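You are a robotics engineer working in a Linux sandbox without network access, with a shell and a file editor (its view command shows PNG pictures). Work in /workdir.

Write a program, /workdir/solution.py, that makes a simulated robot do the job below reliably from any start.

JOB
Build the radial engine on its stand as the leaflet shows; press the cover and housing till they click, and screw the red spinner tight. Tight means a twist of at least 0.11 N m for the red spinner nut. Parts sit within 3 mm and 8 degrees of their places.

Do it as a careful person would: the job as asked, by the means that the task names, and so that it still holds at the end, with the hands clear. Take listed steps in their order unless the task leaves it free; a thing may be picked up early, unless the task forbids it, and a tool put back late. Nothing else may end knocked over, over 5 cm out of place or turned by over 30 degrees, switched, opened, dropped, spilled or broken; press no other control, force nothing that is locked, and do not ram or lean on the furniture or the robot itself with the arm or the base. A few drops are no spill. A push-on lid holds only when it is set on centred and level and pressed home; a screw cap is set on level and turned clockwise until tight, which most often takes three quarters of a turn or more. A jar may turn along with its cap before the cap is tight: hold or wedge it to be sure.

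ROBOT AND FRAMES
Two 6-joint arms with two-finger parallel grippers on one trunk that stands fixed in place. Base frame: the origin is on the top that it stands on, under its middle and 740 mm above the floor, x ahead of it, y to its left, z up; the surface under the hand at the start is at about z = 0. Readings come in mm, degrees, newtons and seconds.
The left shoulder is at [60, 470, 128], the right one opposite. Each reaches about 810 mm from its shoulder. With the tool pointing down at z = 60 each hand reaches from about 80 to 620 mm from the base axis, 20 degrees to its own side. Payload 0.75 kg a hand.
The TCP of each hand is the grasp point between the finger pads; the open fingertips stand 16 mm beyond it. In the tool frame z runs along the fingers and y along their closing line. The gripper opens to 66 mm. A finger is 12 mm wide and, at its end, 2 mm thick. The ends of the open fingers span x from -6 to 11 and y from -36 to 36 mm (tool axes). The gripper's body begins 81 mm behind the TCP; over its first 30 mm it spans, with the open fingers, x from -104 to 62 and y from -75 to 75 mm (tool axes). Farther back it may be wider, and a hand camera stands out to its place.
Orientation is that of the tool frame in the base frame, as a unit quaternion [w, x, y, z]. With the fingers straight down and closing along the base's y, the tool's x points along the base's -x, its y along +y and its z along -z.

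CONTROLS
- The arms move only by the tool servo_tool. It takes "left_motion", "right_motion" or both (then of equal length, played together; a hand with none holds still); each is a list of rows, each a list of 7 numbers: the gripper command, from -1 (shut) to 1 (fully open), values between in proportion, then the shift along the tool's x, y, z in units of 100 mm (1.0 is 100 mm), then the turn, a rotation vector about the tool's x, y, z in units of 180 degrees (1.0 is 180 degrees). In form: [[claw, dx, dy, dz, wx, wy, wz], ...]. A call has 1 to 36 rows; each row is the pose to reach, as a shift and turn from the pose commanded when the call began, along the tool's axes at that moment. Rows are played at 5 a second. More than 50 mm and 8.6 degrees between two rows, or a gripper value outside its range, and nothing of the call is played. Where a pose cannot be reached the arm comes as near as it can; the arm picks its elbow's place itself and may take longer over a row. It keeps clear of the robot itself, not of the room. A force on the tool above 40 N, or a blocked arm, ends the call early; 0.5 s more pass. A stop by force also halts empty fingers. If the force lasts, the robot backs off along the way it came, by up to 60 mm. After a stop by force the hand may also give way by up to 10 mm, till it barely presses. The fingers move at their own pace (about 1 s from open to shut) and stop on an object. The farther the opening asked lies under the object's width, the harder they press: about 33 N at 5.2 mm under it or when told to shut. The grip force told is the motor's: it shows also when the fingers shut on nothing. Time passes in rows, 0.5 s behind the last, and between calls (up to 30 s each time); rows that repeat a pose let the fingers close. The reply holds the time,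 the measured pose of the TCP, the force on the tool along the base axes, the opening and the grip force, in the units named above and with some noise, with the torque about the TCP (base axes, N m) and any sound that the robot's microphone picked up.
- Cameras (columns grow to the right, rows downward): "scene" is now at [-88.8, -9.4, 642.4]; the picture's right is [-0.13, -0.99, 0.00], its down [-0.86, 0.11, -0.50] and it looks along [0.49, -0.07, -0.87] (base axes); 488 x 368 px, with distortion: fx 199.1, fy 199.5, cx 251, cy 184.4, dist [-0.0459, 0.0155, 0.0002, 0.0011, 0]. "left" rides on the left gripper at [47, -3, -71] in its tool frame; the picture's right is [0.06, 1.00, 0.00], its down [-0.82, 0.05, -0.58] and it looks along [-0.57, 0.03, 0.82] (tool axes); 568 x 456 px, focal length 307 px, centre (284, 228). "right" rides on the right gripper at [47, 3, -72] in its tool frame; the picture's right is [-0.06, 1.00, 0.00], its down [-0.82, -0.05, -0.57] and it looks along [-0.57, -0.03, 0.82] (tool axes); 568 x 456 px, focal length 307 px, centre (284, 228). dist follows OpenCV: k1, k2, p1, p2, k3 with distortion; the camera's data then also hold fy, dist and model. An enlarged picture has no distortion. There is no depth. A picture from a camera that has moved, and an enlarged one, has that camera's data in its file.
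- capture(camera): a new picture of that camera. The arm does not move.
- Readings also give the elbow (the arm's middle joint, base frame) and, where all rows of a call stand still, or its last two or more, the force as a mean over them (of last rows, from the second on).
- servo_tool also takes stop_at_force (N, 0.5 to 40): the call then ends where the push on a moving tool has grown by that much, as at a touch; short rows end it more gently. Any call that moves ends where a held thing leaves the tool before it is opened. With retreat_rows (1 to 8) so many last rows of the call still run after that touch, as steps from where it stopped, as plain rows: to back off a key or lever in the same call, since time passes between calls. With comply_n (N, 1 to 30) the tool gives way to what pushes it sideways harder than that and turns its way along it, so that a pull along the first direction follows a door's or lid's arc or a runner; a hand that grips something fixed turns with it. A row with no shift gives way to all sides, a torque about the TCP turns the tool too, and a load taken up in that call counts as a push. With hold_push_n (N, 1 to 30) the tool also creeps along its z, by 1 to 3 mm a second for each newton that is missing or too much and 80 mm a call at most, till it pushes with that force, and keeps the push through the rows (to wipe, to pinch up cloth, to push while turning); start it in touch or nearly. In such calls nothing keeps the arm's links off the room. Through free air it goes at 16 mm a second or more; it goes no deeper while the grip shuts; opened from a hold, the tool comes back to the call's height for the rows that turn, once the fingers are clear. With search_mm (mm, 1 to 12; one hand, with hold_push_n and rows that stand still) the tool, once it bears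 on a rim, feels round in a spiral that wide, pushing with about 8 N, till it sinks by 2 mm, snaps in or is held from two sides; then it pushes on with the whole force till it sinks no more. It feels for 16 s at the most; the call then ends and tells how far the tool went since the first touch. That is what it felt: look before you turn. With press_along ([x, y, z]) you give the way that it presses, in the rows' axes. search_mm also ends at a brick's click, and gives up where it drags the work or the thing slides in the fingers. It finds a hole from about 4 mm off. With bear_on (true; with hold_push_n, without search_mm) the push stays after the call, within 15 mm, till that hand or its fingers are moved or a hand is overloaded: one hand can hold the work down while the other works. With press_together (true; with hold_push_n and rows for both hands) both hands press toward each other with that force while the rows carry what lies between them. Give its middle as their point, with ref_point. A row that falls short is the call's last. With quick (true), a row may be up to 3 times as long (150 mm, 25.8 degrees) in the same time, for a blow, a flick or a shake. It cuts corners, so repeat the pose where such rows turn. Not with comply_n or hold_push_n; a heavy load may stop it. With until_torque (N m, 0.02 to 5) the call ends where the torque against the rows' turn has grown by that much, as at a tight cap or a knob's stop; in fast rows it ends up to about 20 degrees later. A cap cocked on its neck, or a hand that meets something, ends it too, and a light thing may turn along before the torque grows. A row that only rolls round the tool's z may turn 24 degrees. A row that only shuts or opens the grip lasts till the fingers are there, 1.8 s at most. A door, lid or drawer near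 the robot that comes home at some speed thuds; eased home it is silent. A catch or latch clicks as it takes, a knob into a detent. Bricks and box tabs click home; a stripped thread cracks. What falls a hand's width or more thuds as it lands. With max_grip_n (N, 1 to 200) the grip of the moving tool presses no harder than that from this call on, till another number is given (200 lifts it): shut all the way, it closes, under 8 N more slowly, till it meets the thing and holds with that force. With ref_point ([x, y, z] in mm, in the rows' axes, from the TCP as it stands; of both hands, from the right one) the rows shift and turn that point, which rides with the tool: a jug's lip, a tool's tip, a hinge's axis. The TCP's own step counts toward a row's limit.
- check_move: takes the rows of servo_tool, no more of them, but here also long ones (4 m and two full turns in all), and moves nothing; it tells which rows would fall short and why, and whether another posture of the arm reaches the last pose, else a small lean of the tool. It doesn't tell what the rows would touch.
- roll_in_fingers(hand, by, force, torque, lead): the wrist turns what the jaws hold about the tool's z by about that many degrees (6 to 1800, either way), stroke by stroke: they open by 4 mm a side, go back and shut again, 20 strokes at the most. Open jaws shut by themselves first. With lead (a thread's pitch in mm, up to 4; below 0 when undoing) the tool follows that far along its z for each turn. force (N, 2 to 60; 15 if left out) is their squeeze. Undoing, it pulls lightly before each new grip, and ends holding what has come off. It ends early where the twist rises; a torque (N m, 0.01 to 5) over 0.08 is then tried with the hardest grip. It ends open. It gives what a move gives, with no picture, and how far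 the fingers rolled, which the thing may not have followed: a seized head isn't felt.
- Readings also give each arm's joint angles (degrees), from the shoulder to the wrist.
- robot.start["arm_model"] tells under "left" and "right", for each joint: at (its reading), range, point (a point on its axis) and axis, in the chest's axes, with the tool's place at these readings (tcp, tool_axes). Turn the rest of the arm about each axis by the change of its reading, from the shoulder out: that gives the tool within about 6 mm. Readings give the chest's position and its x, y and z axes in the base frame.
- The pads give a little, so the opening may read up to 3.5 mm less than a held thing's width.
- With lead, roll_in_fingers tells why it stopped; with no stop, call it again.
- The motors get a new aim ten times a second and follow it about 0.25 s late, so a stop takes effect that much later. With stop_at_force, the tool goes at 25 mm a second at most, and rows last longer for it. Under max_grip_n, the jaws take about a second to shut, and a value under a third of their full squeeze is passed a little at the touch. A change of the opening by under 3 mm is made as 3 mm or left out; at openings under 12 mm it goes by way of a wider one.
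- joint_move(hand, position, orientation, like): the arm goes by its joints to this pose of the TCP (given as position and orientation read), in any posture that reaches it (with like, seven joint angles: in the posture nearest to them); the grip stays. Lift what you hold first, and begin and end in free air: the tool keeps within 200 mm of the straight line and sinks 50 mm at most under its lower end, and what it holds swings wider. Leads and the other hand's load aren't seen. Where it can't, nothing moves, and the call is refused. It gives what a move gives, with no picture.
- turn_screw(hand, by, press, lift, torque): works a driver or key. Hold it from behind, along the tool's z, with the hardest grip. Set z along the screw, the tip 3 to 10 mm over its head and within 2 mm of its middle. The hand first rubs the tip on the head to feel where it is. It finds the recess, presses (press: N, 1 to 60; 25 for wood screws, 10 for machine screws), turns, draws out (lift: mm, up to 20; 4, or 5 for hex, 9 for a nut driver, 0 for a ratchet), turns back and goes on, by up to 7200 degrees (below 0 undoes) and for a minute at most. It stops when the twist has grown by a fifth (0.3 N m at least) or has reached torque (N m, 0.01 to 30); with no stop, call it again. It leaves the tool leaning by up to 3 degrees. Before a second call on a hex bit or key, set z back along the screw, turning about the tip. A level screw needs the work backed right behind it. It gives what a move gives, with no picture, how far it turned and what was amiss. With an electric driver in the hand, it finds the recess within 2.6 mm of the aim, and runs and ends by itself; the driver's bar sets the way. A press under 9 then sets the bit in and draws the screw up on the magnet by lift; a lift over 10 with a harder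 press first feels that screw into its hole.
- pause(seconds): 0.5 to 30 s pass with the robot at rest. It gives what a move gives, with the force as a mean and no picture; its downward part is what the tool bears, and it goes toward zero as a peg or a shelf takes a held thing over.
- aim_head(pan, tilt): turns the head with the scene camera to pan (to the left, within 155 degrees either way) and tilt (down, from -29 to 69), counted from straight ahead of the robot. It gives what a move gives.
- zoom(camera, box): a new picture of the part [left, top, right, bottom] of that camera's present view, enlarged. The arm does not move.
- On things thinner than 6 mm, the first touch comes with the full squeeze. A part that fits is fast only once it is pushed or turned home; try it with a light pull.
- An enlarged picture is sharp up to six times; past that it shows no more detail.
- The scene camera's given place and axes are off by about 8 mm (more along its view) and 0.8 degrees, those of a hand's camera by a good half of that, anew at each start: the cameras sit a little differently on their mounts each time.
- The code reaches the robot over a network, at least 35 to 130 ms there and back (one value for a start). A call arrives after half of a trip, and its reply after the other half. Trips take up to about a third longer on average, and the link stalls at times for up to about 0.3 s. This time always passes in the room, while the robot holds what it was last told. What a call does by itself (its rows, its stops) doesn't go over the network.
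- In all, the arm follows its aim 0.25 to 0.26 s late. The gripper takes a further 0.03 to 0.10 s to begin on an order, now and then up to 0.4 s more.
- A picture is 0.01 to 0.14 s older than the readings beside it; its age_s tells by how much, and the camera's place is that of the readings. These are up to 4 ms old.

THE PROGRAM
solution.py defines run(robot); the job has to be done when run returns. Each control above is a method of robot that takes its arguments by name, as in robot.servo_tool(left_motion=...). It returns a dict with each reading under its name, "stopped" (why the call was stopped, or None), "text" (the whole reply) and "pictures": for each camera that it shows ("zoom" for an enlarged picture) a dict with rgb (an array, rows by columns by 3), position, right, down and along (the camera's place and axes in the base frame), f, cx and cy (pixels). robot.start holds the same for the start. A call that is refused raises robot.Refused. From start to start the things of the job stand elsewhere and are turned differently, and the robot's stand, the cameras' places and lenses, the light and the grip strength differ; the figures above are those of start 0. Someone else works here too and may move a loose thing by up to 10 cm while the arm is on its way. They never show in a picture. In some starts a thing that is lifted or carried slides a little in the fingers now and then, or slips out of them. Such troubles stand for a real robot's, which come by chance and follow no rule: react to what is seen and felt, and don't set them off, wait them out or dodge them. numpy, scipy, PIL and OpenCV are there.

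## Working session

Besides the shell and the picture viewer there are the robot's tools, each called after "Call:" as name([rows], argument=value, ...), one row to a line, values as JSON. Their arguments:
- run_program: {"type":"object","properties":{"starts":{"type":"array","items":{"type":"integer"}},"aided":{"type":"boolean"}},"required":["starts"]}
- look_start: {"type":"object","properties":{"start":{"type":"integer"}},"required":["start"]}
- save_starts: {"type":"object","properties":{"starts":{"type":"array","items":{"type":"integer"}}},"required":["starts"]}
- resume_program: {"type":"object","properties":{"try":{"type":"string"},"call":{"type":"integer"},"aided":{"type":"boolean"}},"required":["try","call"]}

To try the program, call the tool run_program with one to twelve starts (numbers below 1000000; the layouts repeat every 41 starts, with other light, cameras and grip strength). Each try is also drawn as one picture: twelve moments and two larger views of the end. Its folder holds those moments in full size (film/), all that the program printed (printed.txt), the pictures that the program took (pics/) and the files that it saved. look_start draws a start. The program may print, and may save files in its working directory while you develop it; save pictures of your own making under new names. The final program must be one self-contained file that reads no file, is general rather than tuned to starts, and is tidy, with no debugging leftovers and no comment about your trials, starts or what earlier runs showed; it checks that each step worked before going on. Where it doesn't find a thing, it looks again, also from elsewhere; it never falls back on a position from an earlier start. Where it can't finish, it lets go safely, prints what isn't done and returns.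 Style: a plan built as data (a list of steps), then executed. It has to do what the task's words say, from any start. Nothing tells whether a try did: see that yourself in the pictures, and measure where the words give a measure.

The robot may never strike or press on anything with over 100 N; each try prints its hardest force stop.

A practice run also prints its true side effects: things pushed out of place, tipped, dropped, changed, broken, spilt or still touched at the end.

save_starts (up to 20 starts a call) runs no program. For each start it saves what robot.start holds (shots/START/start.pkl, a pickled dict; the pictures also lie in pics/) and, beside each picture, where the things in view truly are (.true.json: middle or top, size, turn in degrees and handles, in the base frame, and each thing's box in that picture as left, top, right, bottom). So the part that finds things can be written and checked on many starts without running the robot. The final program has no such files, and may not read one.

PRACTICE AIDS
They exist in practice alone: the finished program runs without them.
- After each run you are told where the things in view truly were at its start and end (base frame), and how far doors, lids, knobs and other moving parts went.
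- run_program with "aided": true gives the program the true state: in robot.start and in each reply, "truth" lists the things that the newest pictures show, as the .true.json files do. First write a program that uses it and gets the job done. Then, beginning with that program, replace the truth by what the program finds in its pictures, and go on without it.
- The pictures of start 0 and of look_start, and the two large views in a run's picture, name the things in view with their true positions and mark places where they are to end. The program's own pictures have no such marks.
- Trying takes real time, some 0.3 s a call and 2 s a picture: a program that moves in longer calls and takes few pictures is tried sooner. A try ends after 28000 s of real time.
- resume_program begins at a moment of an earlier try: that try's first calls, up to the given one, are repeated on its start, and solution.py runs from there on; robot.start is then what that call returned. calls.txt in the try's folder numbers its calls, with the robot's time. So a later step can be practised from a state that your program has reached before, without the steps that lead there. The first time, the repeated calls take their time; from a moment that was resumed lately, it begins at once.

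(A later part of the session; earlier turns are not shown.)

Call:
run_program(starts=[35,339,298,445,446,447,448,449,450,451,452,453], aided=true)

```text
start 35: the program ran to its end; ended at 1058 s after 774 calls; force stops 0; side effects: none; picture: runs/056_start35/film.png
truly, at the start (base frame, mm): finned cylinder middle [500.0, 346.0, 18.0], turned 176.0 degrees; finned cylinder middle [386.0, 445.0, 18.0], turned -161.0 degrees; finned cylinder middle [476.0, 208.0, 18.0], turned 41.0 degrees; finned cylinder middle [384.0, 291.0, 18.0], turned -115.0 degrees; finned cylinder middle [506.0, 451.0, 17.0], turned -116.0 degrees; finned cylinder middle [362.0, 155.0, 18.0], turned 99.0 degrees; finned cylinder middle [274.0, 295.0, 18.0], turned 10.0 degrees; planet gear middle [351.0, -204.0, 12.0], turned 55.0 degrees; planet gear middle [452.0, -395.0, 12.0], turned -42.0 degrees; planet gear middle [348.0, -381.0, 12.0], turned 116.0 degrees; planet gear middle [343.0, -292.0, 12.0], turned 87.0 degrees; wooden propeller middle [176.0, -128.0, 7.0], turned -83.0 degrees; crankcase cover middle [440.0, -166.0, 18.0], turned -160.0 degrees; blue gear housing middle [499.0, -289.0, 37.0], turned -82.0 degrees; red spinner nut middle [219.0, 456.0, 18.0], turned -91.0 degrees; engine stand middle [372.0, 15.0, 40.0], turned -90.0 degrees
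truly, at the end (base frame, mm): finned cylinder middle [316.0, -11.0, 58.0], turned -155.0 degrees; finned cylinder middle [411.0, 64.0, 58.0], turned 51.0 degrees; finned cylinder middle [411.0, -33.0, 58.0], turned -52.0 degrees; finned cylinder middle [358.0, -44.0, 58.0], turned -103.0 degrees; finned cylinder middle [317.0, 43.0, 58.0], turned 154.0 degrees; finned cylinder middle [359.0, 77.0, 58.0], turned 103.0 degrees; wooden propeller middle [373.0, 17.0, 127.0], turned -88.0 degrees; crankcase cover middle [372.0, 16.0, 80.0], turned -92.0 degrees; blue gear housing middle [372.0, 16.0, 110.0], turned -65.0 degrees; red spinner nut middle [372.0, 16.0, 150.0], turned -99.0 degrees; grass pack middle [241.0, -655.0, 12.0], turned -91.0 degrees; putty pack middle [309.0, -655.0, 14.0], turned -90.0 degrees; red tray middle [300.0, 665.0, 14.0], turned -90.0 degrees; pigment set middle [171.0, -668.0, 17.0], turned -92.0 degrees; address label middle [330.0, -810.0, 75.0], turned -90.0 degrees; wheel set middle [100.0, -668.0, 15.0], turned -90.0 degrees
[739] The spinner took 0.30 N m.
[774] The engine is built.
[774] end t 1058.1 real 2067

start 339: the program ran to its end; ended at 1039 s after 818 calls; force stops 0; side effects: none; picture: runs/056_start339/film.png
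truly, at the start (base frame, mm): finned cylinder middle [517.0, 438.0, 17.0], turned -90.0 degrees; finned cylinder middle [312.0, 269.0, 18.0], turned 54.0 degrees; finned cylinder middle [327.0, 189.0, 18.0], turned -107.0 degrees; finned cylinder middle [462.0, 297.0, 18.0], turned -39.0 degrees; finned cylinder middle [454.0, 423.0, 18.0], turned 111.0 degrees; finned cylinder middle [395.0, 199.0, 18.0], turned -169.0 degrees; finned cylinder middle [236.0, 237.0, 18.0], turned 135.0 degrees; planet gear middle [326.0, -160.0, 12.0], turned -45.0 degrees; planet gear middle [519.0, -341.0, 12.0], turned 62.0 degrees; planet gear middle [339.0, -404.0, 12.0], turned 43.0 degrees; planet gear middle [532.0, -301.0, 7.0], turned -71.0 degrees; wooden propeller middle [180.0, -21.0, 10.0], turned -67.0 degrees; crankcase cover middle [439.0, -210.0, 18.0], turned 23.0 degrees; blue gear housing middle [429.0, -422.0, 36.0], turned -9.0 degrees; red spinner nut middle [236.0, 457.0, 18.0], turned -75.0 degrees; engine stand middle [372.0, 15.0, 40.0], turned -90.0 degrees
truly, at the end (base frame, mm): finned cylinder middle [410.0, 65.0, 58.0], turned 51.0 degrees; finned cylinder middle [434.0, 16.0, 58.0], turned 0.0 degrees; finned cylinder middle [316.0, -11.0, 58.0], turned -154.0 degrees; finned cylinder middle [358.0, 77.0, 58.0], turned 103.0 degrees; finned cylinder middle [410.0, -32.0, 58.0], turned -52.0 degrees; finned cylinder middle [316.0, 44.0, 58.0], turned 153.0 degrees; finned cylinder middle [358.0, -44.0, 58.0], turned -103.0 degrees; wooden propeller middle [371.0, 16.0, 127.0], turned 88.0 degrees; crankcase cover middle [372.0, 16.0, 80.0], turned 88.0 degrees; blue gear housing middle [372.0, 16.0, 110.0], turned -49.0 degrees; red spinner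 nut middle [372.0, 16.0, 150.0], turned -118.0 degrees; putty pack middle [309.0, -655.0, 14.0], turned -90.0 degrees; grass pack middle [241.0, -655.0, 12.0], turned -91.0 degrees; red tray middle [300.0, 665.0, 14.0], turned -90.0 degrees; pigment set middle [171.0, -668.0, 17.0], turned -92.0 degrees; address label middle [330.0, -810.0, 75.0], turned -90.0 degrees
[785] The spinner took 0.17 N m.
[818] The engine is built.
[818] end t 1038.5 real 2110

start 298: the program ran to its end; ended at 992 s after 799 calls; force stops 0; side effects: none; picture: runs/056_start298/film.png
truly, at the start (base frame, mm): finned cylinder middle [517.0, 438.0, 17.0], turned -90.0 degrees; finned cylinder middle [312.0, 269.0, 18.0], turned 54.0 degrees; finned cylinder middle [327.0, 189.0, 18.0], turned -107.0 degrees; finned cylinder middle [462.0, 297.0, 18.0], turned -39.0 degrees; finned cylinder middle [454.0, 423.0, 18.0], turned 111.0 degrees; finned cylinder middle [395.0, 199.0, 18.0], turned -169.0 degrees; finned cylinder middle [236.0, 237.0, 18.0], turned 135.0 degrees; planet gear middle [326.0, -160.0, 12.0], turned -46.0 degrees; planet gear middle [519.0, -341.0, 12.0], turned 62.0 degrees; planet gear middle [339.0, -404.0, 12.0], turned 43.0 degrees; planet gear middle [532.0, -301.0, 7.0], turned -71.0 degrees; wooden propeller middle [180.0, -21.0, 10.0], turned -67.0 degrees; crankcase cover middle [439.0, -210.0, 18.0], turned 22.0 degrees; blue gear housing middle [429.0, -422.0, 36.0], turned -9.0 degrees; red spinner nut middle [236.0, 457.0, 18.0], turned -75.0 degrees; engine stand middle [372.0, 15.0, 40.0], turned -90.0 degrees
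truly, at the end (base frame, mm): finned cylinder middle [316.0, -11.0, 58.0], turned -155.0 degrees; finned cylinder middle [434.0, 15.0, 58.0], turned -1.0 degrees; finned cylinder middle [316.0, 43.0, 58.0], turned 154.0 degrees; finned cylinder middle [358.0, 76.0, 58.0], turned 103.0 degrees; finned cylinder middle [410.0, -33.0, 58.0], turned -52.0 degrees; finned cylinder middle [411.0, 64.0, 58.0], turned 51.0 degrees; finned cylinder middle [358.0, -45.0, 58.0], turned -103.0 degrees; wooden propeller middle [371.0, 15.0, 127.0], turned -92.0 degrees; crankcase cover middle [372.0, 15.0, 80.0], turned 88.0 degrees; blue gear housing middle [372.0, 15.0, 110.0], turned -15.0 degrees; red spinner nut middle [372.0, 15.0, 150.0], turned -41.0 degrees; grass pack middle [241.0, -655.0, 12.0], turned -91.0 degrees; putty pack middle [309.0, -655.0, 14.0], turned -90.0 degrees; red tray middle [300.0, 665.0, 14.0], turned -90.0 degrees; pigment set middle [171.0, -668.0, 17.0], turned -92.0 degrees; address label middle [330.0, -810.0, 75.0], turned -90.0 degrees
[764] The spinner took 0.30 N m.
[799] The engine is built.
[799] end t 992.5 real 1981

start 445: the program ran to its end; ended at 1028 s after 801 calls; force stops 0; side effects: none; picture: runs/056_start445/film.png
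truly, at the start (base frame, mm): finned cylinder middle [500.0, 346.0, 18.0], turned 176.0 degrees; finned cylinder middle [386.0, 445.0, 18.0], turned -161.0 degrees; finned cylinder middle [476.0, 208.0, 18.0], turned 41.0 degrees; finned cylinder middle [384.0, 291.0, 18.0], turned -115.0 degrees; finned cylinder middle [506.0, 451.0, 17.0], turned -116.0 degrees; finned cylinder middle [362.0, 155.0, 18.0], turned 99.0 degrees; finned cylinder middle [274.0, 295.0, 18.0], turned 10.0 degrees; planet gear middle [351.0, -204.0, 12.0], turned 55.0 degrees; planet gear middle [452.0, -395.0, 12.0], turned -42.0 degrees; planet gear middle [348.0, -381.0, 12.0], turned 116.0 degrees; planet gear middle [343.0, -292.0, 12.0], turned 87.0 degrees; wooden propeller middle [176.0, -128.0, 7.0], turned -83.0 degrees; crankcase cover middle [440.0, -166.0, 18.0], turned -160.0 degrees; blue gear housing middle [499.0, -289.0, 37.0], turned -82.0 degrees; red spinner nut middle [219.0, 456.0, 18.0], turned -91.0 degrees; engine stand middle [372.0, 15.0, 40.0], turned -90.0 degrees
truly, at the end (base frame, mm): finned cylinder middle [410.0, 65.0, 58.0], turned 51.0 degrees; finned cylinder middle [357.0, 78.0, 58.0], turned 102.0 degrees; finned cylinder middle [357.0, -43.0, 58.0], turned -103.0 degrees; finned cylinder middle [410.0, -31.0, 58.0], turned -51.0 degrees; finned cylinder middle [315.0, 44.0, 58.0], turned 154.0 degrees; finned cylinder middle [315.0, -9.0, 58.0], turned -155.0 degrees; wooden propeller middle [370.0, 17.0, 127.0], turned 92.0 degrees; crankcase cover middle [371.0, 17.0, 80.0], turned -2.0 degrees; blue gear housing middle [371.0, 17.0, 110.0], turned -41.0 degrees; red spinner nut middle [371.0, 17.0, 150.0], turned -134.0 degrees;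 putty pack middle [309.0, -655.0, 14.0], turned -90.0 degrees; red tray middle [300.0, 665.0, 14.0], turned -90.0 degrees; grass pack middle [241.0, -655.0, 12.0], turned -91.0 degrees; pigment set middle [171.0, -668.0, 17.0], turned -92.0 degrees; address label middle [330.0, -810.0, 75.0], turned -90.0 degrees; yellow towel middle [84.0, 706.0, 18.0], its own corners [[8.0, 628.0, 1.0], [72.0, 654.0, 1.0], [112.0, 684.0, 48.0], [-12.0, 703.0, 1.0]], 21% lying open
[764] The spinner took 0.13 N m.
[801] The engine is built.
[801] end t 1027.5 real 1982

start 446: the program ran to its end; ended at 976 s after 749 calls; force stops 0; side effects: none; picture: runs/056_start446/film.png
truly, at the start (base frame, mm): finned cylinder middle [337.0, 365.0, 18.0], turned 122.0 degrees; finned cylinder middle [510.0, 378.0, 17.0], turned 11.0 degrees; finned cylinder middle [464.0, 235.0, 18.0], turned 173.0 degrees; finned cylinder middle [522.0, 460.0, 13.0], turned -43.0 degrees; finned cylinder middle [322.0, 249.0, 18.0], turned -116.0 degrees; finned cylinder middle [322.0, 177.0, 18.0], turned 11.0 degrees; finned cylinder middle [174.0, 115.0, 15.0], turned 63.0 degrees; planet gear middle [494.0, -65.0, 12.0], turned -107.0 degrees; planet gear middle [489.0, -217.0, 12.0], turned 10.0 degrees; planet gear middle [362.0, -398.0, 12.0], turned -124.0 degrees; wooden propeller middle [230.0, -235.0, 12.0], turned 123.0 degrees; crankcase cover middle [418.0, -199.0, 18.0], turned -90.0 degrees; blue gear housing middle [470.0, -421.0, 36.0], turned 14.0 degrees; red spinner nut middle [246.0, -40.0, 21.0], turned -172.0 degrees; engine stand middle [372.0, 15.0, 40.0], turned -90.0 degrees; cream work board middle [355.0, 15.0, 3.0], turned -90.0 degrees
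truly, at the end (base frame, mm): finned cylinder middle [409.0, -36.0, 58.0], turned -53.0 degrees; finned cylinder middle [316.0, 41.0, 58.0], turned 153.0 degrees; finned cylinder middle [315.0, -13.0, 58.0], turned -155.0 degrees; finned cylinder middle [433.0, 11.0, 58.0], turned -2.0 degrees; finned cylinder middle [358.0, 73.0, 58.0], turned 102.0 degrees; finned cylinder middle [410.0, 60.0, 58.0], turned 50.0 degrees; finned cylinder middle [356.0, -47.0, 58.0], turned -104.0 degrees; wooden propeller middle [371.0, 12.0, 127.0], turned 92.0 degrees; crankcase cover middle [371.0, 13.0, 80.0], turned -3.0 degrees; blue gear housing middle [371.0, 13.0, 110.0], turned -13.0 degrees; red spinner nut middle [371.0, 13.0, 150.0], turned -62.0 degrees; putty pack middle [309.0, -655.0, 14.0], turned -90.0 degrees; grass pack middle [241.0, -655.0, 12.0], turned -91.0 degrees; red tray middle [300.0, 665.0, 14.0], turned -90.0 degrees; pigment set middle [171.0, -668.0, 17.0], turned -92.0 degrees; address label middle [330.0, -810.0, 75.0], turned -90.0 degrees
[728] The spinner took 0.20 N m.
[749] The engine is built.
[749] end t 976.2 real 2010

start 447: the program ran to its end; ended at 1039 s after 790 calls; force stops 0; side effects: none; picture: runs/056_start447/film.png
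truly, at the start (base frame, mm): finned cylinder middle [495.0, 366.0, 18.0], turned -154.0 degrees; finned cylinder middle [374.0, 284.0, 18.0], turned -170.0 degrees; finned cylinder middle [315.0, 229.0, 18.0], turned 44.0 degrees; finned cylinder middle [446.0, 455.0, 15.0], turned 169.0 degrees; finned cylinder middle [377.0, 423.0, 18.0], turned -64.0 degrees; finned cylinder middle [395.0, 209.0, 18.0], turned -22.0 degrees; finned cylinder middle [237.0, 306.0, 18.0], turned -11.0 degrees; planet gear middle [373.0, -185.0, 12.0], turned 85.0 degrees; planet gear middle [334.0, -291.0, 12.0], turned -99.0 degrees; planet gear middle [483.0, -392.0, 12.0], turned -32.0 degrees; planet gear middle [344.0, -388.0, 12.0], turned -60.0 degrees; wooden propeller middle [272.0, -360.0, 12.0], turned -96.0 degrees; crankcase cover middle [445.0, -190.0, 18.0], turned -90.0 degrees; blue gear housing middle [477.0, -303.0, 37.0], turned 32.0 degrees; red spinner nut middle [231.0, -110.0, 21.0], turned 88.0 degrees; engine stand middle [372.0, 15.0, 40.0], turned -90.0 degrees
truly, at the end (base frame, mm): finned cylinder middle [411.0, -33.0, 58.0], turned -52.0 degrees; finned cylinder middle [316.0, -12.0, 58.0], turned -155.0 degrees; finned cylinder middle [358.0, -45.0, 58.0], turned -103.0 degrees; finned cylinder middle [411.0, 63.0, 58.0], turned 51.0 degrees; finned cylinder middle [359.0, 76.0, 58.0], turned 102.0 degrees; finned cylinder middle [317.0, 43.0, 58.0], turned 154.0 degrees; wooden propeller middle [371.0, 16.0, 127.0], turned -88.0 degrees; crankcase cover middle [372.0, 15.0, 80.0], turned -3.0 degrees; blue gear housing middle [372.0, 15.0, 110.0], turned 54.0 degrees; red spinner nut middle [372.0, 15.0, 150.0], turned -48.0 degrees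; grass pack middle [241.0, -655.0, 12.0], turned -91.0 degrees; putty pack middle [309.0, -655.0, 14.0], turned -90.0 degrees; red tray middle [300.0, 665.0, 14.0], turned -90.0 degrees; pigment set middle [171.0, -668.0, 17.0], turned -92.0 degrees; address label middle [330.0, -810.0, 75.0], turned -90.0 degrees; wheel set middle [100.0, -668.0, 15.0], turned -90.0 degrees
[616] put down spinner [253.32 -85.79   5.     0.     0.    -0.73]
[755] The spinner took 0.15 N m.
[790] The engine is built.
[790] end t 1038.6 real 2023

start 448: the program ran to its end; ended at 1051 s after 783 calls; force stops 0; side effects: none; picture: runs/056_start448/film.png
truly, at the start (base frame, mm): finned cylinder middle [496.0, 440.0, 17.0], turned 77.0 degrees; finned cylinder middle [399.0, 320.0, 18.0], turned 139.0 degrees; finned cylinder middle [394.0, 131.0, 18.0], turned -179.0 degrees; finned cylinder middle [313.0, 364.0, 18.0], turned 77.0 degrees; finned cylinder middle [492.0, 321.0, 18.0], turned 90.0 degrees; finned cylinder middle [352.0, 233.0, 18.0], turned 31.0 degrees; finned cylinder middle [230.0, 320.0, 18.0], turned -53.0 degrees; planet gear middle [505.0, -24.0, 12.0], turned -76.0 degrees; planet gear middle [514.0, -323.0, 12.0], turned -112.0 degrees; planet gear middle [520.0, -283.0, 12.0], turned 27.0 degrees; planet gear middle [326.0, -265.0, 12.0], turned 5.0 degrees; wooden propeller middle [272.0, -393.0, 12.0], turned -148.0 degrees; crankcase cover middle [442.0, -162.0, 18.0], turned 133.0 degrees; blue gear housing middle [495.0, -400.0, 36.0], turned -97.0 degrees; red spinner nut middle [200.0, 81.0, 21.0], turned -21.0 degrees; putty pack middle [309.0, -655.0, 14.0], turned -90.0 degrees
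truly, at the end (base frame, mm): finned cylinder middle [358.0, -45.0, 58.0], turned -103.0 degrees; finned cylinder middle [316.0, -11.0, 58.0], turned -155.0 degrees; finned cylinder middle [434.0, 16.0, 58.0], turned 0.0 degrees; finned cylinder middle [316.0, 42.0, 58.0], turned 154.0 degrees; finned cylinder middle [411.0, -33.0, 58.0], turned -52.0 degrees; finned cylinder middle [411.0, 64.0, 58.0], turned 51.0 degrees; finned cylinder middle [358.0, 76.0, 58.0], turned 104.0 degrees; wooden propeller middle [372.0, 15.0, 127.0], turned -90.0 degrees; crankcase cover middle [372.0, 15.0, 80.0], turned 178.0 degrees; blue gear housing middle [372.0, 15.0, 110.0], turned -145.0 degrees; red spinner nut middle [372.0, 15.0, 150.0], turned 114.0 degrees; grass pack middle [241.0, -655.0, 12.0], turned -91.0 degrees; putty pack middle [309.0, -655.0, 14.0], turned -90.0 degrees; red tray middle [300.0, 665.0, 14.0], turned -90.0 degrees; pigment set middle [171.0, -668.0, 17.0], turned -92.0 degrees; address label middle [330.0, -810.0, 75.0], turned -90.0 degrees
[282] put down cylinder [240.78 -80.29   5.     0.     0.   120.03]
[750] The spinner took 0.14 N m.
[783] The engine is built.
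[783] end t 1051.2 real 2037

start 449: the program ran to its end; ended at 1042 s after 832 calls; force stops 0; side effects: none; picture: runs/056_start449/film.png
truly, at the start (base frame, mm): finned cylinder middle [411.0, 457.0, 16.0], turned -135.0 degrees; finned cylinder middle [467.0, 354.0, 18.0], turned 132.0 degrees; finned cylinder middle [345.0, 218.0, 18.0], turned 143.0 degrees; finned cylinder middle [500.0, 460.0, 16.0], turned -71.0 degrees; finned cylinder middle [489.0, 258.0, 18.0], turned -177.0 degrees; finned cylinder middle [505.0, 55.0, 18.0], turned -84.0 degrees; finned cylinder middle [136.0, 96.0, 13.0], turned 107.0 degrees; planet gear middle [362.0, -138.0, 12.0], turned 96.0 degrees; planet gear middle [482.0, -402.0, 12.0], turned 0.0 degrees; planet gear middle [340.0, -241.0, 12.0], turned -115.0 degrees; planet gear middle [430.0, -405.0, 12.0], turned 124.0 degrees; wooden propeller middle [206.0, -210.0, 12.0], turned -102.0 degrees; crankcase cover middle [445.0, -190.0, 18.0], turned -90.0 degrees; blue gear housing middle [445.0, -320.0, 37.0], turned -90.0 degrees; red spinner nut middle [278.0, 322.0, 21.0], turned 140.0 degrees; engine stand middle [372.0, 15.0, 40.0], turned -90.0 degrees
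truly, at the end (base frame, mm): finned cylinder middle [316.0, -10.0, 58.0], turned -156.0 degrees; finned cylinder middle [360.0, 76.0, 58.0], turned 101.0 degrees; finned cylinder middle [434.0, 14.0, 58.0], turned -1.0 degrees; finned cylinder middle [412.0, 63.0, 58.0], turned 50.0 degrees; finned cylinder middle [317.0, 44.0, 58.0], turned 152.0 degrees; finned cylinder middle [410.0, -34.0, 58.0], turned -52.0 degrees; finned cylinder middle [357.0, -45.0, 58.0], turned -104.0 degrees; planet gear middle [362.0, -138.0, 12.0], turned 96.0 degrees; planet gear middle [482.0, -402.0, 12.0], turned 0.0 degrees; planet gear middle [340.0, -241.0, 12.0], turned -115.0 degrees; planet gear middle [430.0, -405.0, 12.0], turned 124.0 degrees; wooden propeller middle [206.0, -210.0, 12.0], turned -102.0 degrees; crankcase cover middle [445.0, -190.0, 18.0], turned -90.0 degrees; blue gear housing middle [445.0, -320.0, 37.0], turned -90.0 degrees; red spinner nut middle [278.0, 322.0, 21.0], turned 140.0 degrees; grass pack middle [241.0, -655.0, 12.0], turned -91.0 degrees
[172] Trouble: the cylinder has turned in the fingers.
[172] failed: fit cylinder 4
[184] put down cylinder [248.4   97.97   5.     0.     0.    -0.76]
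[478] Trouble: the cylinder does not find its way in.
[478] failed: fit cylinder 6
[490] put down cylinder [252.53 100.88   5.     0.     0.    58.02]
[508] Trouble: the stand cannot be made out.
[508] failed: review
[584] Trouble: the cylinder is not where it was.
[584] failed: fit cylinder 7
[640] Trouble: the cylinder is not where it was.
[640] failed: fit cylinder 7
[676] Trouble: the cylinder is not where it was.
[676] failed: fit cylinder 7
[718] Trouble: the cylinder is not where it was.
[718] failed: fit cylinder 7
[758] Trouble: the cylinder is not where it was.
[758] failed: fit cylinder 7
[798] Trouble: the cylinder is not where it was.
[798] failed: fit cylinder 7
[832] Not done: fit cylinder 7; set the cover on; press the cover till it clicks; fit gear 1; fit gear 2; fit gear 3; fit gear 4; set the housing on; press the housing till it clicks; put the propeller on; start the spinner on its thread; screw the spinner tight; set the propeller straight; take the hands away
[832] end t 1042.3 real 1319

start 450: the program ran to its end; ended at 996 s after 754 calls; force stops 0; side effects: none; picture: runs/056_start450/film.png
truly, at the start (base frame, mm): finned cylinder middle [400.0, 458.0, 15.0], turned 5.0 degrees; finned cylinder middle [530.0, 305.0, 16.0], turned 50.0 degrees; finned cylinder middle [506.0, -66.0, 18.0], turned -89.0 degrees; finned cylinder middle [335.0, 403.0, 18.0], turned -89.0 degrees; finned cylinder middle [391.0, 320.0, 18.0], turned 47.0 degrees; finned cylinder middle [358.0, 224.0, 18.0], turned 132.0 degrees; finned cylinder middle [216.0, 377.0, 18.0], turned -39.0 degrees; planet gear middle [361.0, -119.0, 12.0], turned -171.0 degrees; planet gear middle [425.0, -373.0, 12.0], turned -16.0 degrees;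 planet gear middle [378.0, -298.0, 12.0], turned -153.0 degrees; planet gear middle [388.0, -411.0, 12.0], turned 9.0 degrees; wooden propeller middle [211.0, -291.0, 12.0], turned 44.0 degrees; crankcase cover middle [445.0, -190.0, 18.0], turned -90.0 degrees; blue gear housing middle [511.0, -388.0, 36.0], turned -25.0 degrees; red spinner nut middle [283.0, 306.0, 21.0], turned -50.0 degrees; putty pack middle [309.0, -655.0, 14.0], turned -90.0 degrees
truly, at the end (base frame, mm): finned cylinder middle [358.0, 75.0, 58.0], turned 103.0 degrees; finned cylinder middle [410.0, -34.0, 58.0], turned -52.0 degrees; finned cylinder middle [358.0, -46.0, 58.0], turned -103.0 degrees; finned cylinder middle [410.0, 63.0, 58.0], turned 51.0 degrees; finned cylinder middle [433.0, 14.0, 58.0], turned 0.0 degrees; finned cylinder middle [316.0, -12.0, 58.0], turned -154.0 degrees; finned cylinder middle [316.0, 42.0, 58.0], turned 154.0 degrees; wooden propeller middle [372.0, 14.0, 127.0], turned -92.0 degrees; crankcase cover middle [371.0, 15.0, 80.0], turned -2.0 degrees; blue gear housing middle [371.0, 15.0, 110.0], turned -105.0 degrees; red spinner nut middle [371.0, 15.0, 150.0], turned 84.0 degrees; grass pack middle [241.0, -655.0, 12.0], turned -91.0 degrees; putty pack middle [309.0, -655.0, 14.0], turned -90.0 degrees; pigment set middle [171.0, -668.0, 17.0], turned -92.0 degrees; red tray middle [300.0, 665.0, 14.0], turned -90.0 degrees; address label middle [330.0, -810.0, 75.0], turned -90.0 degrees
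[719] The spinner took 0.17 N m.
[754] The engine is built.
[754] end t 996.4 real 2062

start 451: the program ran to its end; ended at 1116 s after 832 calls; force stops 0; side effects: none; picture: runs/056_start451/film.png
truly, at the start (base frame, mm): finned cylinder middle [412.0, 372.0, 18.0], turned -38.0 degrees; finned cylinder middle [519.0, 304.0, 17.0], turned 137.0 degrees; finned cylinder middle [423.0, 230.0, 18.0], turned 6.0 degrees; finned cylinder middle [315.0, 415.0, 18.0], turned -14.0 degrees; finned cylinder middle [310.0, 301.0, 18.0], turned -84.0 degrees; finned cylinder middle [320.0, 209.0, 18.0], turned 93.0 degrees; finned cylinder middle [225.0, 386.0, 18.0], turned -36.0 degrees; planet gear middle [331.0, -182.0, 12.0], turned -91.0 degrees; planet gear middle [477.0, -252.0, 12.0], turned -108.0 degrees; wooden propeller middle [171.0, -311.0, 9.0], turned -166.0 degrees; crankcase cover middle [434.0, -141.0, 18.0], turned -2.0 degrees; blue gear housing middle [482.0, -351.0, 37.0], turned 112.0 degrees; red spinner nut middle [256.0, -90.0, 21.0], turned 94.0 degrees; engine stand middle [372.0, 15.0, 40.0], turned -90.0 degrees; cream work board middle [355.0, 15.0, 3.0], turned -90.0 degrees; radial engine leaflet middle [630.0, 15.0, 133.0], turned -90.0 degrees
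truly, at the end (base frame, mm): finned cylinder middle [316.0, -11.0, 58.0], turned -154.0 degrees; finned cylinder middle [316.0, 43.0, 58.0], turned 154.0 degrees; finned cylinder middle [358.0, -44.0, 58.0], turned -103.0 degrees; finned cylinder middle [410.0, 64.0, 58.0], turned 51.0 degrees; finned cylinder middle [434.0, 16.0, 58.0], turned 0.0 degrees; finned cylinder middle [410.0, -33.0, 58.0], turned -52.0 degrees; finned cylinder middle [358.0, 76.0, 58.0], turned 103.0 degrees; wooden propeller middle [371.0, 15.0, 127.0], turned -93.0 degrees; crankcase cover middle [371.0, 16.0, 80.0], turned 88.0 degrees; blue gear housing middle [371.0, 16.0, 110.0], turned 126.0 degrees; red spinner nut middle [371.0, 16.0, 150.0], turned -51.0 degrees; putty pack middle [309.0, -655.0, 14.0], turned -90.0 degrees; grass pack middle [241.0, -655.0, 12.0], turned -91.0 degrees; red tray middle [300.0, 665.0, 14.0], turned -90.0 degrees; pigment set middle [171.0, -668.0, 17.0], turned -92.0 degrees; address label middle [330.0, -810.0, 75.0], turned -90.0 degrees
[291] Trouble: the cylinder is not in the fingers.
[291] failed: fit cylinder 7
[660] put down spinner [236.46   9.99   5.     0.     0.    19.74]
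[813] The spinner took 0.30 N m.
[832] The engine is built.
[832] end t 1115.9 real 2095

start 452: the program ran to its end; ended at 1046 s after 782 calls; force stops 0; side effects: none; picture: runs/056_start452/film.png
truly, at the start (base frame, mm): finned cylinder middle [472.0, 289.0, 18.0], turned 92.0 degrees; finned cylinder middle [421.0, 304.0, 18.0], turned -54.0 degrees; finned cylinder middle [491.0, 121.0, 18.0], turned 111.0 degrees; finned cylinder middle [509.0, 403.0, 17.0], turned 176.0 degrees; finned cylinder middle [390.0, 388.0, 18.0], turned 76.0 degrees; finned cylinder middle [398.0, 163.0, 18.0], turned 144.0 degrees; finned cylinder middle [198.0, 255.0, 18.0], turned -84.0 degrees; planet gear middle [363.0, -116.0, 12.0], turned -69.0 degrees; planet gear middle [484.0, -253.0, 12.0], turned 129.0 degrees; wooden propeller middle [219.0, -228.0, 12.0], turned -41.0 degrees; crankcase cover middle [464.0, -156.0, 18.0], turned 84.0 degrees; blue gear housing middle [502.0, -362.0, 37.0], turned 135.0 degrees; red spinner nut middle [219.0, 72.0, 21.0], turned -23.0 degrees; engine stand middle [372.0, 15.0, 40.0], turned -90.0 degrees; cream work board middle [355.0, 15.0, 3.0], turned -90.0 degrees; radial engine leaflet middle [630.0, 15.0, 133.0], turned -90.0 degrees
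truly, at the end (base frame, mm): finned cylinder middle [358.0, -47.0, 58.0], turned -103.0 degrees; finned cylinder middle [317.0, 41.0, 58.0], turned 154.0 degrees; finned cylinder middle [411.0, 61.0, 58.0], turned 51.0 degrees; finned cylinder middle [434.0, 12.0, 58.0], turned -1.0 degrees; finned cylinder middle [410.0, -35.0, 58.0], turned -52.0 degrees; finned cylinder middle [359.0, 74.0, 58.0], turned 101.0 degrees; finned cylinder middle [316.0, -13.0, 58.0], turned -154.0 degrees; wooden propeller middle [372.0, 13.0, 127.0], turned 88.0 degrees; crankcase cover middle [372.0, 13.0, 80.0], turned 177.0 degrees; blue gear housing middle [372.0, 13.0, 110.0], turned 39.0 degrees; red spinner nut middle [372.0, 13.0, 150.0], turned 131.0 degrees; putty pack middle [309.0, -655.0, 14.0], turned -90.0 degrees; grass pack middle [241.0, -655.0, 12.0], turned -91.0 degrees; red tray middle [300.0, 665.0, 14.0], turned -90.0 degrees; pigment set middle [171.0, -668.0, 17.0], turned -92.0 degrees; address label middle [330.0, -810.0, 75.0], turned -90.0 degrees
[743] The spinner took 0.12 N m.
[782] The engine is built.
[782] end t 1046.3 real 2016

start 453: the program ran to its end; ended at 1126 s after 865 calls; force stops 0; side effects: none; picture: runs/056_start453/film.png
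truly, at the start (base frame, mm): finned cylinder middle [517.0, 390.0, 17.0], turned 165.0 degrees; finned cylinder middle [437.0, 355.0, 18.0], turned 93.0 degrees; finned cylinder middle [436.0, 231.0, 18.0], turned -16.0 degrees; finned cylinder middle [471.0, 284.0, 18.0], turned -25.0 degrees; finned cylinder middle [325.0, 306.0, 18.0], turned 59.0 degrees; finned cylinder middle [387.0, 171.0, 18.0], turned -47.0 degrees; finned cylinder middle [245.0, 377.0, 18.0], turned 38.0 degrees; planet gear middle [484.0, -105.0, 12.0], turned -162.0 degrees; planet gear middle [516.0, -236.0, 12.0], turned 149.0 degrees; planet gear middle [350.0, -405.0, 12.0], turned -73.0 degrees; wooden propeller middle [212.0, -173.0, 12.0], turned -40.0 degrees; crankcase cover middle [445.0, -190.0, 18.0], turned -90.0 degrees; blue gear housing middle [438.0, -427.0, 35.0], turned 80.0 degrees; red spinner nut middle [194.0, -5.0, 21.0], turned 106.0 degrees; engine stand middle [372.0, 15.0, 40.0], turned -90.0 degrees; cream work board middle [355.0, 15.0, 3.0], turned -90.0 degrees
truly, at the end (base frame, mm): finned cylinder middle [317.0, 43.0, 58.0], turned 154.0 degrees; finned cylinder middle [411.0, -33.0, 58.0], turned -52.0 degrees; finned cylinder middle [359.0, -45.0, 58.0], turned -103.0 degrees; finned cylinder middle [435.0, 15.0, 58.0], turned -1.0 degrees; finned cylinder middle [316.0, -11.0, 58.0], turned -155.0 degrees; finned cylinder middle [359.0, 76.0, 58.0], turned 102.0 degrees; finned cylinder middle [412.0, 64.0, 58.0], turned 51.0 degrees; wooden propeller middle [373.0, 15.0, 127.0], turned 88.0 degrees; crankcase cover middle [372.0, 16.0, 80.0], turned -3.0 degrees; blue gear housing middle [372.0, 16.0, 110.0], turned 101.0 degrees; red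 spinner nut middle [372.0, 16.0, 150.0], turned -114.0 degrees; putty pack middle [309.0, -655.0, 14.0], turned -90.0 degrees; grass pack middle [241.0, -655.0, 12.0], turned -91.0 degrees; red tray middle [300.0, 665.0, 14.0], turned -90.0 degrees; pigment set middle [171.0, -668.0, 17.0], turned -92.0 degrees; address label middle [330.0, -810.0, 75.0], turned -90.0 degrees
[164] Trouble: the cylinder is not where it was.
[164] failed: fit cylinder 4
[506] Trouble: the gear has turned in the fingers.
[506] failed: fit gear 3
[516] put down gear [230.57 100.7    5.     0.     0.    61.16]
[832] The spinner took 0.21 N m.
[865] The engine is built.
[865] end t 1126.3 real 2116
```

```bash
cd /workdir && grep -v 'see_load\|see_engine\|home_in\|   true\|grip' runs/056_start449/log.txt | awk '/STEP fit cylinder 4/{c++} c>=1' | cut -c1-170 | head -150
```

```text
[152] STEP fit cylinder 4 t 161.2 real 185
[152]   CHOOSE cylinder [ 419.29  447.63    5.     -0.     -0.   -129.94] seat -154 left grasp 180 0
[155]       locate cylinder 0.68
[155]   CHOOSE cylinder [ 420.87  445.12    4.71   -8.14   -3.4  -134.42] seat -154 left grasp 180 0
[165]    held [ -4.44  -0.14   4.46  -0.63   2.22 179.13] 20.5
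[172]    held [ -4.35  -1.46   5.05  -0.72  21.87 178.15] 19.8
[172]       see_both stand 0.61
[172]    both: stand [378.28   5.35   0.08   0.2   -0.36  -0.36] rel [-0.57  3.02 29.89 12.82 -0.64 -0.19]
[172] Trouble: the cylinder has turned in the fingers.
[172] failed: fit cylinder 4
[172] STEP unload t 184.9 real 209
[180]    sink [9.8] [-2.1  0.9  7.2] load z 5.4
[184] put down cylinder [248.4   97.97   5.     0.     0.    -0.76]
[184] STEP open_hands t 201.6 real 223
[188] STEP find the stand and the parts t 205.7 real 225
[200]    found all stand [376.8    5.19   0.     0.     0.    -0.19]
[200]        cylinder [248.  97.   5.   0.   0.  -0.]
[200]        cylinder [354. 208.   5.   0.   0. 140.]
[200]        cylinder [513.  44.   5.  -0.  -0. -90.]
[200]        cylinder [142.  85.   5.   0.   0. 110.]
[200]        cover [ 453. -200.    5.    0.    0.    0.]
[200]        gear [ 488. -411.    5.    0.    0.    0.]
[200]        gear [ 436. -414.    5.    0.    0.    0.]
[200]        gear [ 369. -148.    5.    0.    0.   -0.]
[200]        gear [ 347. -251.    5.    0.    0.   -0.]
[200]        housing [ 452. -330.    5.    0.    0.   -0.]
[200]        propeller [ 214. -220.    5.    0.    0.   78.]
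[200]        spinner [284. 310.   5.   0.   0.   0.]
[200] STEP see_propeller t 211.7 real 238
[200] STEP review t 211.7 real 238
[200] STEP look for hidden parts t 211.7 real 238
[200] STEP fit cylinder 4 t 211.7 real 238
[200]   CHOOSE cylinder [142.28  85.19   5.     0.     0.   110.23] seat -103 right grasp 180 10
[203]       locate cylinder 0.66
[203]   CHOOSE cylinder [143.58  86.69  -0.76   1.06  -0.51 106.74] seat -103 right grasp 180 10
[215]    held [ -3.9    0.08   2.89 -17.56   0.42 178.7 ] 20.5
[222]    held [ -3.87   0.09   2.87 -17.59   0.3  178.74] 20.5
[222]       see_both stand 0.63
[222]    both: stand [378.19   4.8    0.26   0.05  -0.16  -0.15] rel [-0.22 -1.2  29.36 -0.28 -0.25 -0.07]
[224]    lined up [-0.42  0.42  4.3   0.19  0.69  0.06]
[225]    sink [8.3] [-3.8 -4.2  1.1] load z 60.9
[227]    held [ -3.86   0.09   2.87 -17.66   0.32 178.82] 20.5
[227]       see_both stand 0.79
[227]    both: stand [378.01   4.93   0.32   0.05  -0.28  -0.03] rel [ 0.23  0.34 15.71 -0.09 -0.04 -0.01]
[230]    held [ -3.74   0.09   2.78 -17.99   0.25 178.78] 20.5
[230]       see_both stand 0.80
[230]    both: stand [378.05   4.82   0.31   0.15  -0.18  -0.12] rel [-0.01  0.26  0.21 -0.11  0.01  0.23]
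[236]       see_seat cylinder 0.82
[236]    seat [ 0.3   0.33 -0.06 -0.13 -0.25  0.21]
[236] STEP fit cylinder 5 t 252.3 real 280
[236]   CHOOSE cylinder [248.28  97.34   5.     0.     0.    -0.02] seat -154 left grasp 180 10
[241]       locate cylinder 0.77
[241]   CHOOSE cylinder [248.25  97.63   5.33   0.19   0.13  -0.84] seat -154 left grasp 180 10
[249]    held [ -2.21   0.05   4.25 -15.87  -0.36 179.11] 20.5
[256]    held [ -2.16   0.02   4.23 -15.9   -0.1  179.09] 20.5
[256]       see_both stand 0.59
[256]    both: stand [377.45   5.11   0.22   0.35  -0.17  -0.13] rel [-0.49 -0.38 30.25  0.52 -0.1  -0.06]
[260]    lined up [ 0.21  0.41  3.51  0.44  0.04 -0.08]
[261]    sink [7.5] [-7.6  9.5 -1.3] load z 58.5
[263]    held [ -2.14   0.02   4.21 -16.02  -0.15 179.06] 20.5
[263]       see_both stand 0.78
[263]    both: stand [378.13   5.55   0.05   0.34  -0.24  -0.26] rel [-0.23 -0.27 13.86 -0.69  0.07 -0.04]
[266]    held [ -2.04   0.02   4.04 -15.73   0.04 179.08] 20.5
[266]       see_both stand 0.76
[266]    both: stand [377.69   5.31   0.35   0.4   -0.34  -0.22] rel [-0.47  0.14  0.27 -0.18 -0.19 -0.32]
[272]       see_seat cylinder 0.79
[272]    seat [ 0.24  0.15 -0.42  0.07 -0.42 -0.16]
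[272] STEP fit cylinder 6 t 290.7 real 323
[272]   CHOOSE cylinder [353.88 208.13   5.     0.     0.   140.19] seat 0 left grasp 0 -18
[275]       locate cylinder 0.72
[275]   CHOOSE cylinder [354.76 207.81   5.55   0.11  -0.16 142.81] seat 0 left grasp 0 -18
[285]    held [  3.48  -0.15   3.72  -0.54 -18.14  -0.12] 20.1
[292]    held [  3.58  -0.06   3.71  -0.25 -18.22  -0.2 ] 20.5
[292]       see_both stand 0.52
[292]    both: stand [378.42   5.58  -1.24   0.2   -0.11  -0.27] rel [-0.95  0.01 32.86 -0.03 -0.18 -0.08]
[294]    lined up [-0.02 -0.2   3.38 -0.03 -0.4  -0.11]
[295]    sink [7.4] [-3.8  4.2  1.7] load z 59.9
[297]    held [  4.03  -0.07   3.93  -1.   -20.74  -0.03] 20.1
[297]       see_both stand 0.76
[297]    both: stand [377.2    4.92  -0.46   0.02   0.4   -0.07] rel [-0.24  0.25 16.74  1.43  2.17 -0.51]
[300]    held [  4.53  -0.4    4.01  -3.04 -23.64   0.38] 20.1
[300]       see_both stand 0.67
[300]    both: stand [377.56   4.79  -0.63  -0.18   0.33  -0.09] rel [-0.22  0.13 10.93  2.32  2.87 -0.27]
[303]    held [  5.46  -0.75   3.35  -4.86 -26.58   0.89] 20.1
[303]       see_both stand 0.71
[303]    both: stand [377.66   4.92  -0.46  -0.11   0.54  -0.37] rel [-0.27 -0.08 10.47  1.86  2.52 -0.22]
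[306]    held [  6.36  -1.01   2.67  -5.91 -29.8    1.59] 20.1
[306]       see_both stand 0.68
[306]    both: stand [379.29   5.01  -0.95  -0.18  -0.11  -1.81] rel [-0.03  0.09 10.02  1.04  3.14  0.2 ]
[312]       see_seat cylinder 0.74
[312]    seat [-0.17 -0.12  7.55  0.16  2.5  -0.07]
[315]       see_seat cylinder 0.79
[315]    seat [-0.61 -0.16  7.11  0.22  2.71 -0.21]
[318]       see_seat cylinder 0.78
[318]    seat [-0.51 -0.29  7.01  0.23  2.66  0.02]
[318]   CHOOSE cylinder [513.34  44.16   5.    -0.    -0.   -90.1 ] seat 0 left grasp 180 18
[321]       locate cylinder 0.74
[321]   CHOOSE cylinder [513.15  43.37   5.54   0.07   0.44 -83.83] seat 0 left grasp 180 18
[331]    held [ -5.07   0.01   3.92 -27.68   0.07 177.85] 20.5
[340]    held [ -4.97   0.01   3.88 -27.69   0.13 177.79] 20.5
[340]       see_both stand 0.54
[340]    both: stand [379.03   5.01   1.61  -0.2    0.54  -1.93] rel [ 0.93  0.98 29.36  0.16 -0.33  0.62]
[346]    lined up [-0.04 -0.41  5.22 -0.61 -0.22 -0.33]
[347]    sink [9.2] [-6.   4.7 10.8] load z 70.8
[354]    held [ -5.07  -0.     3.88 -27.08   0.21 177.86] 20.5
[354]       see_both stand 0.57
[354]    both: stand [379.48   5.1    1.28  -0.24   0.46  -1.87] rel [-0.21  0.13 30.63  0.12 -0.52 -0.01]
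[362]    lined up [ 0.31 -0.31  4.58 -0.54 -0.41 -0.25]
[363]    sink [8.6] [-9.1 10.1  6. ] load z 67.8
[368]    held [ -5.53  -0.02   3.43 -20.22   0.6  178.81] 20.5
[368]       see_both stand 0.58
[368]    both: stand [380.19   5.12   0.51  -0.22   0.64  -1.27] rel [-0.67  0.01 28.65  0.32 -4.44 -0.6 ]
[378]    lined up [ 0.69 -0.47  4.98 -0.45 -0.44  0.08]
[379]    sink [9.] [-1.5  1.2  8.7] load z 69.2
[384]    held [ -5.8   -0.08   3.29 -17.28   1.16 179.14] 20.5
[384]       see_both stand 0.66
[384]    both: stand [379.99   4.71   0.62  -0.04   0.34  -1.59] rel [ 0.37  0.53 28.51  0.34 -1.66  0.16]
[386]    lined up [ 0.43 -0.27  4.39 -0.36 -0.3   0.21]
[387]    sink [8.4] [-6.6  5.8  6.6] load z 69.6
[392]    held [ -6.01  -0.14   3.22 -14.97   1.92 179.35] 20.5
[392]       see_both stand 0.64
[392]    both: stand [380.64   5.27   0.    -0.12   0.48  -1.6 ] rel [ 0.11 -0.1  30.53  0.36 -1.58 -0.02]
[402]    lined up [ 0.22 -0.52  3.93 -0.47 -0.55  0.12]
[403]    sink [7.9] [ 0.4 -2.5  9.7] load z 68.9
[408]    held [  -6.34   -1.64    3.67   10.92  -20.01 -177.83] 19.8
[408]       see_both stand 0.66
[408]    both: stand [380.62   5.     0.1   -0.16   0.51  -1.78] rel [ 1.13  1.92 28.74 11.53 -2.48  0.74]
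[416]    lined up [-0.05 -0.68  4.94 -0.22 -0.14 -0.07]
[417]    sink [8.9] [-5.2  4.   7.9] load z 69.5
[422]    held [  -6.5    -1.76    3.62    8.72  -20.89 -177.99] 19.8
[422]       see_both stand 0.62
[422]    both: stand [379.94   4.8    0.71  -0.35   0.77  -1.98] rel [-0.11  0.04 28.45  0.84 -1.54  0.58]
[430]    lined up [ 0.01 -0.66  4.7  -0.12 -0.3  -0.41]
[431]    sink [8.7] [ 0.3 -2.3  9.7] load z 69.3
[436]    held [  -6.69   -1.87    3.57    6.02  -22.15 -178.07] 19.8
[436]       see_both stand 0.61
[436]    both: stand [379.68   5.02   0.82  -0.22   0.76  -2.05] rel [-0.28 -0.34 29.18  0.75 -1.59  0.34]
[446]    lined up [ 0.18 -0.45  4.6  -0.28 -0.51 -0.06]
[447]    sink [8.6] [-0.1 -2.  10.6] load z 69.1
[452]    held [  -7.02   -2.02    3.49    1.9   -23.57 -178.32] 19.8
[452]       see_both stand 0.58
[452]    both: stand [379.56   5.02   1.03  -0.12   0.74  -1.93] rel [-0.11  0.09 28.08  0.85 -2.5   0.37]
[464]    lined up [ 0.6  -0.4   4.47 -0.08 -0.05 -0.16]
[465]    sink [8.5] [ 1.4 -3.3 10.9] load z 69.5
[470]    held [ -7.21  -2.09   3.43   0.65  24.22 178.19] 19.8
[470]       see_both stand 0.58
[470]    both: stand [379.78   5.05   1.18  -0.18   0.88  -2.06] rel [-0.41 -0.51 29.19  0.86 -1.52  0.46]
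[476]    lined up [ 0.15 -0.52  4.89 -0.17 -0.19  0.17]
[477]    sink [8.9] [-6.8  5.6  7.9] load z 68.8
[478] Trouble: the cylinder does not find its way in.
```

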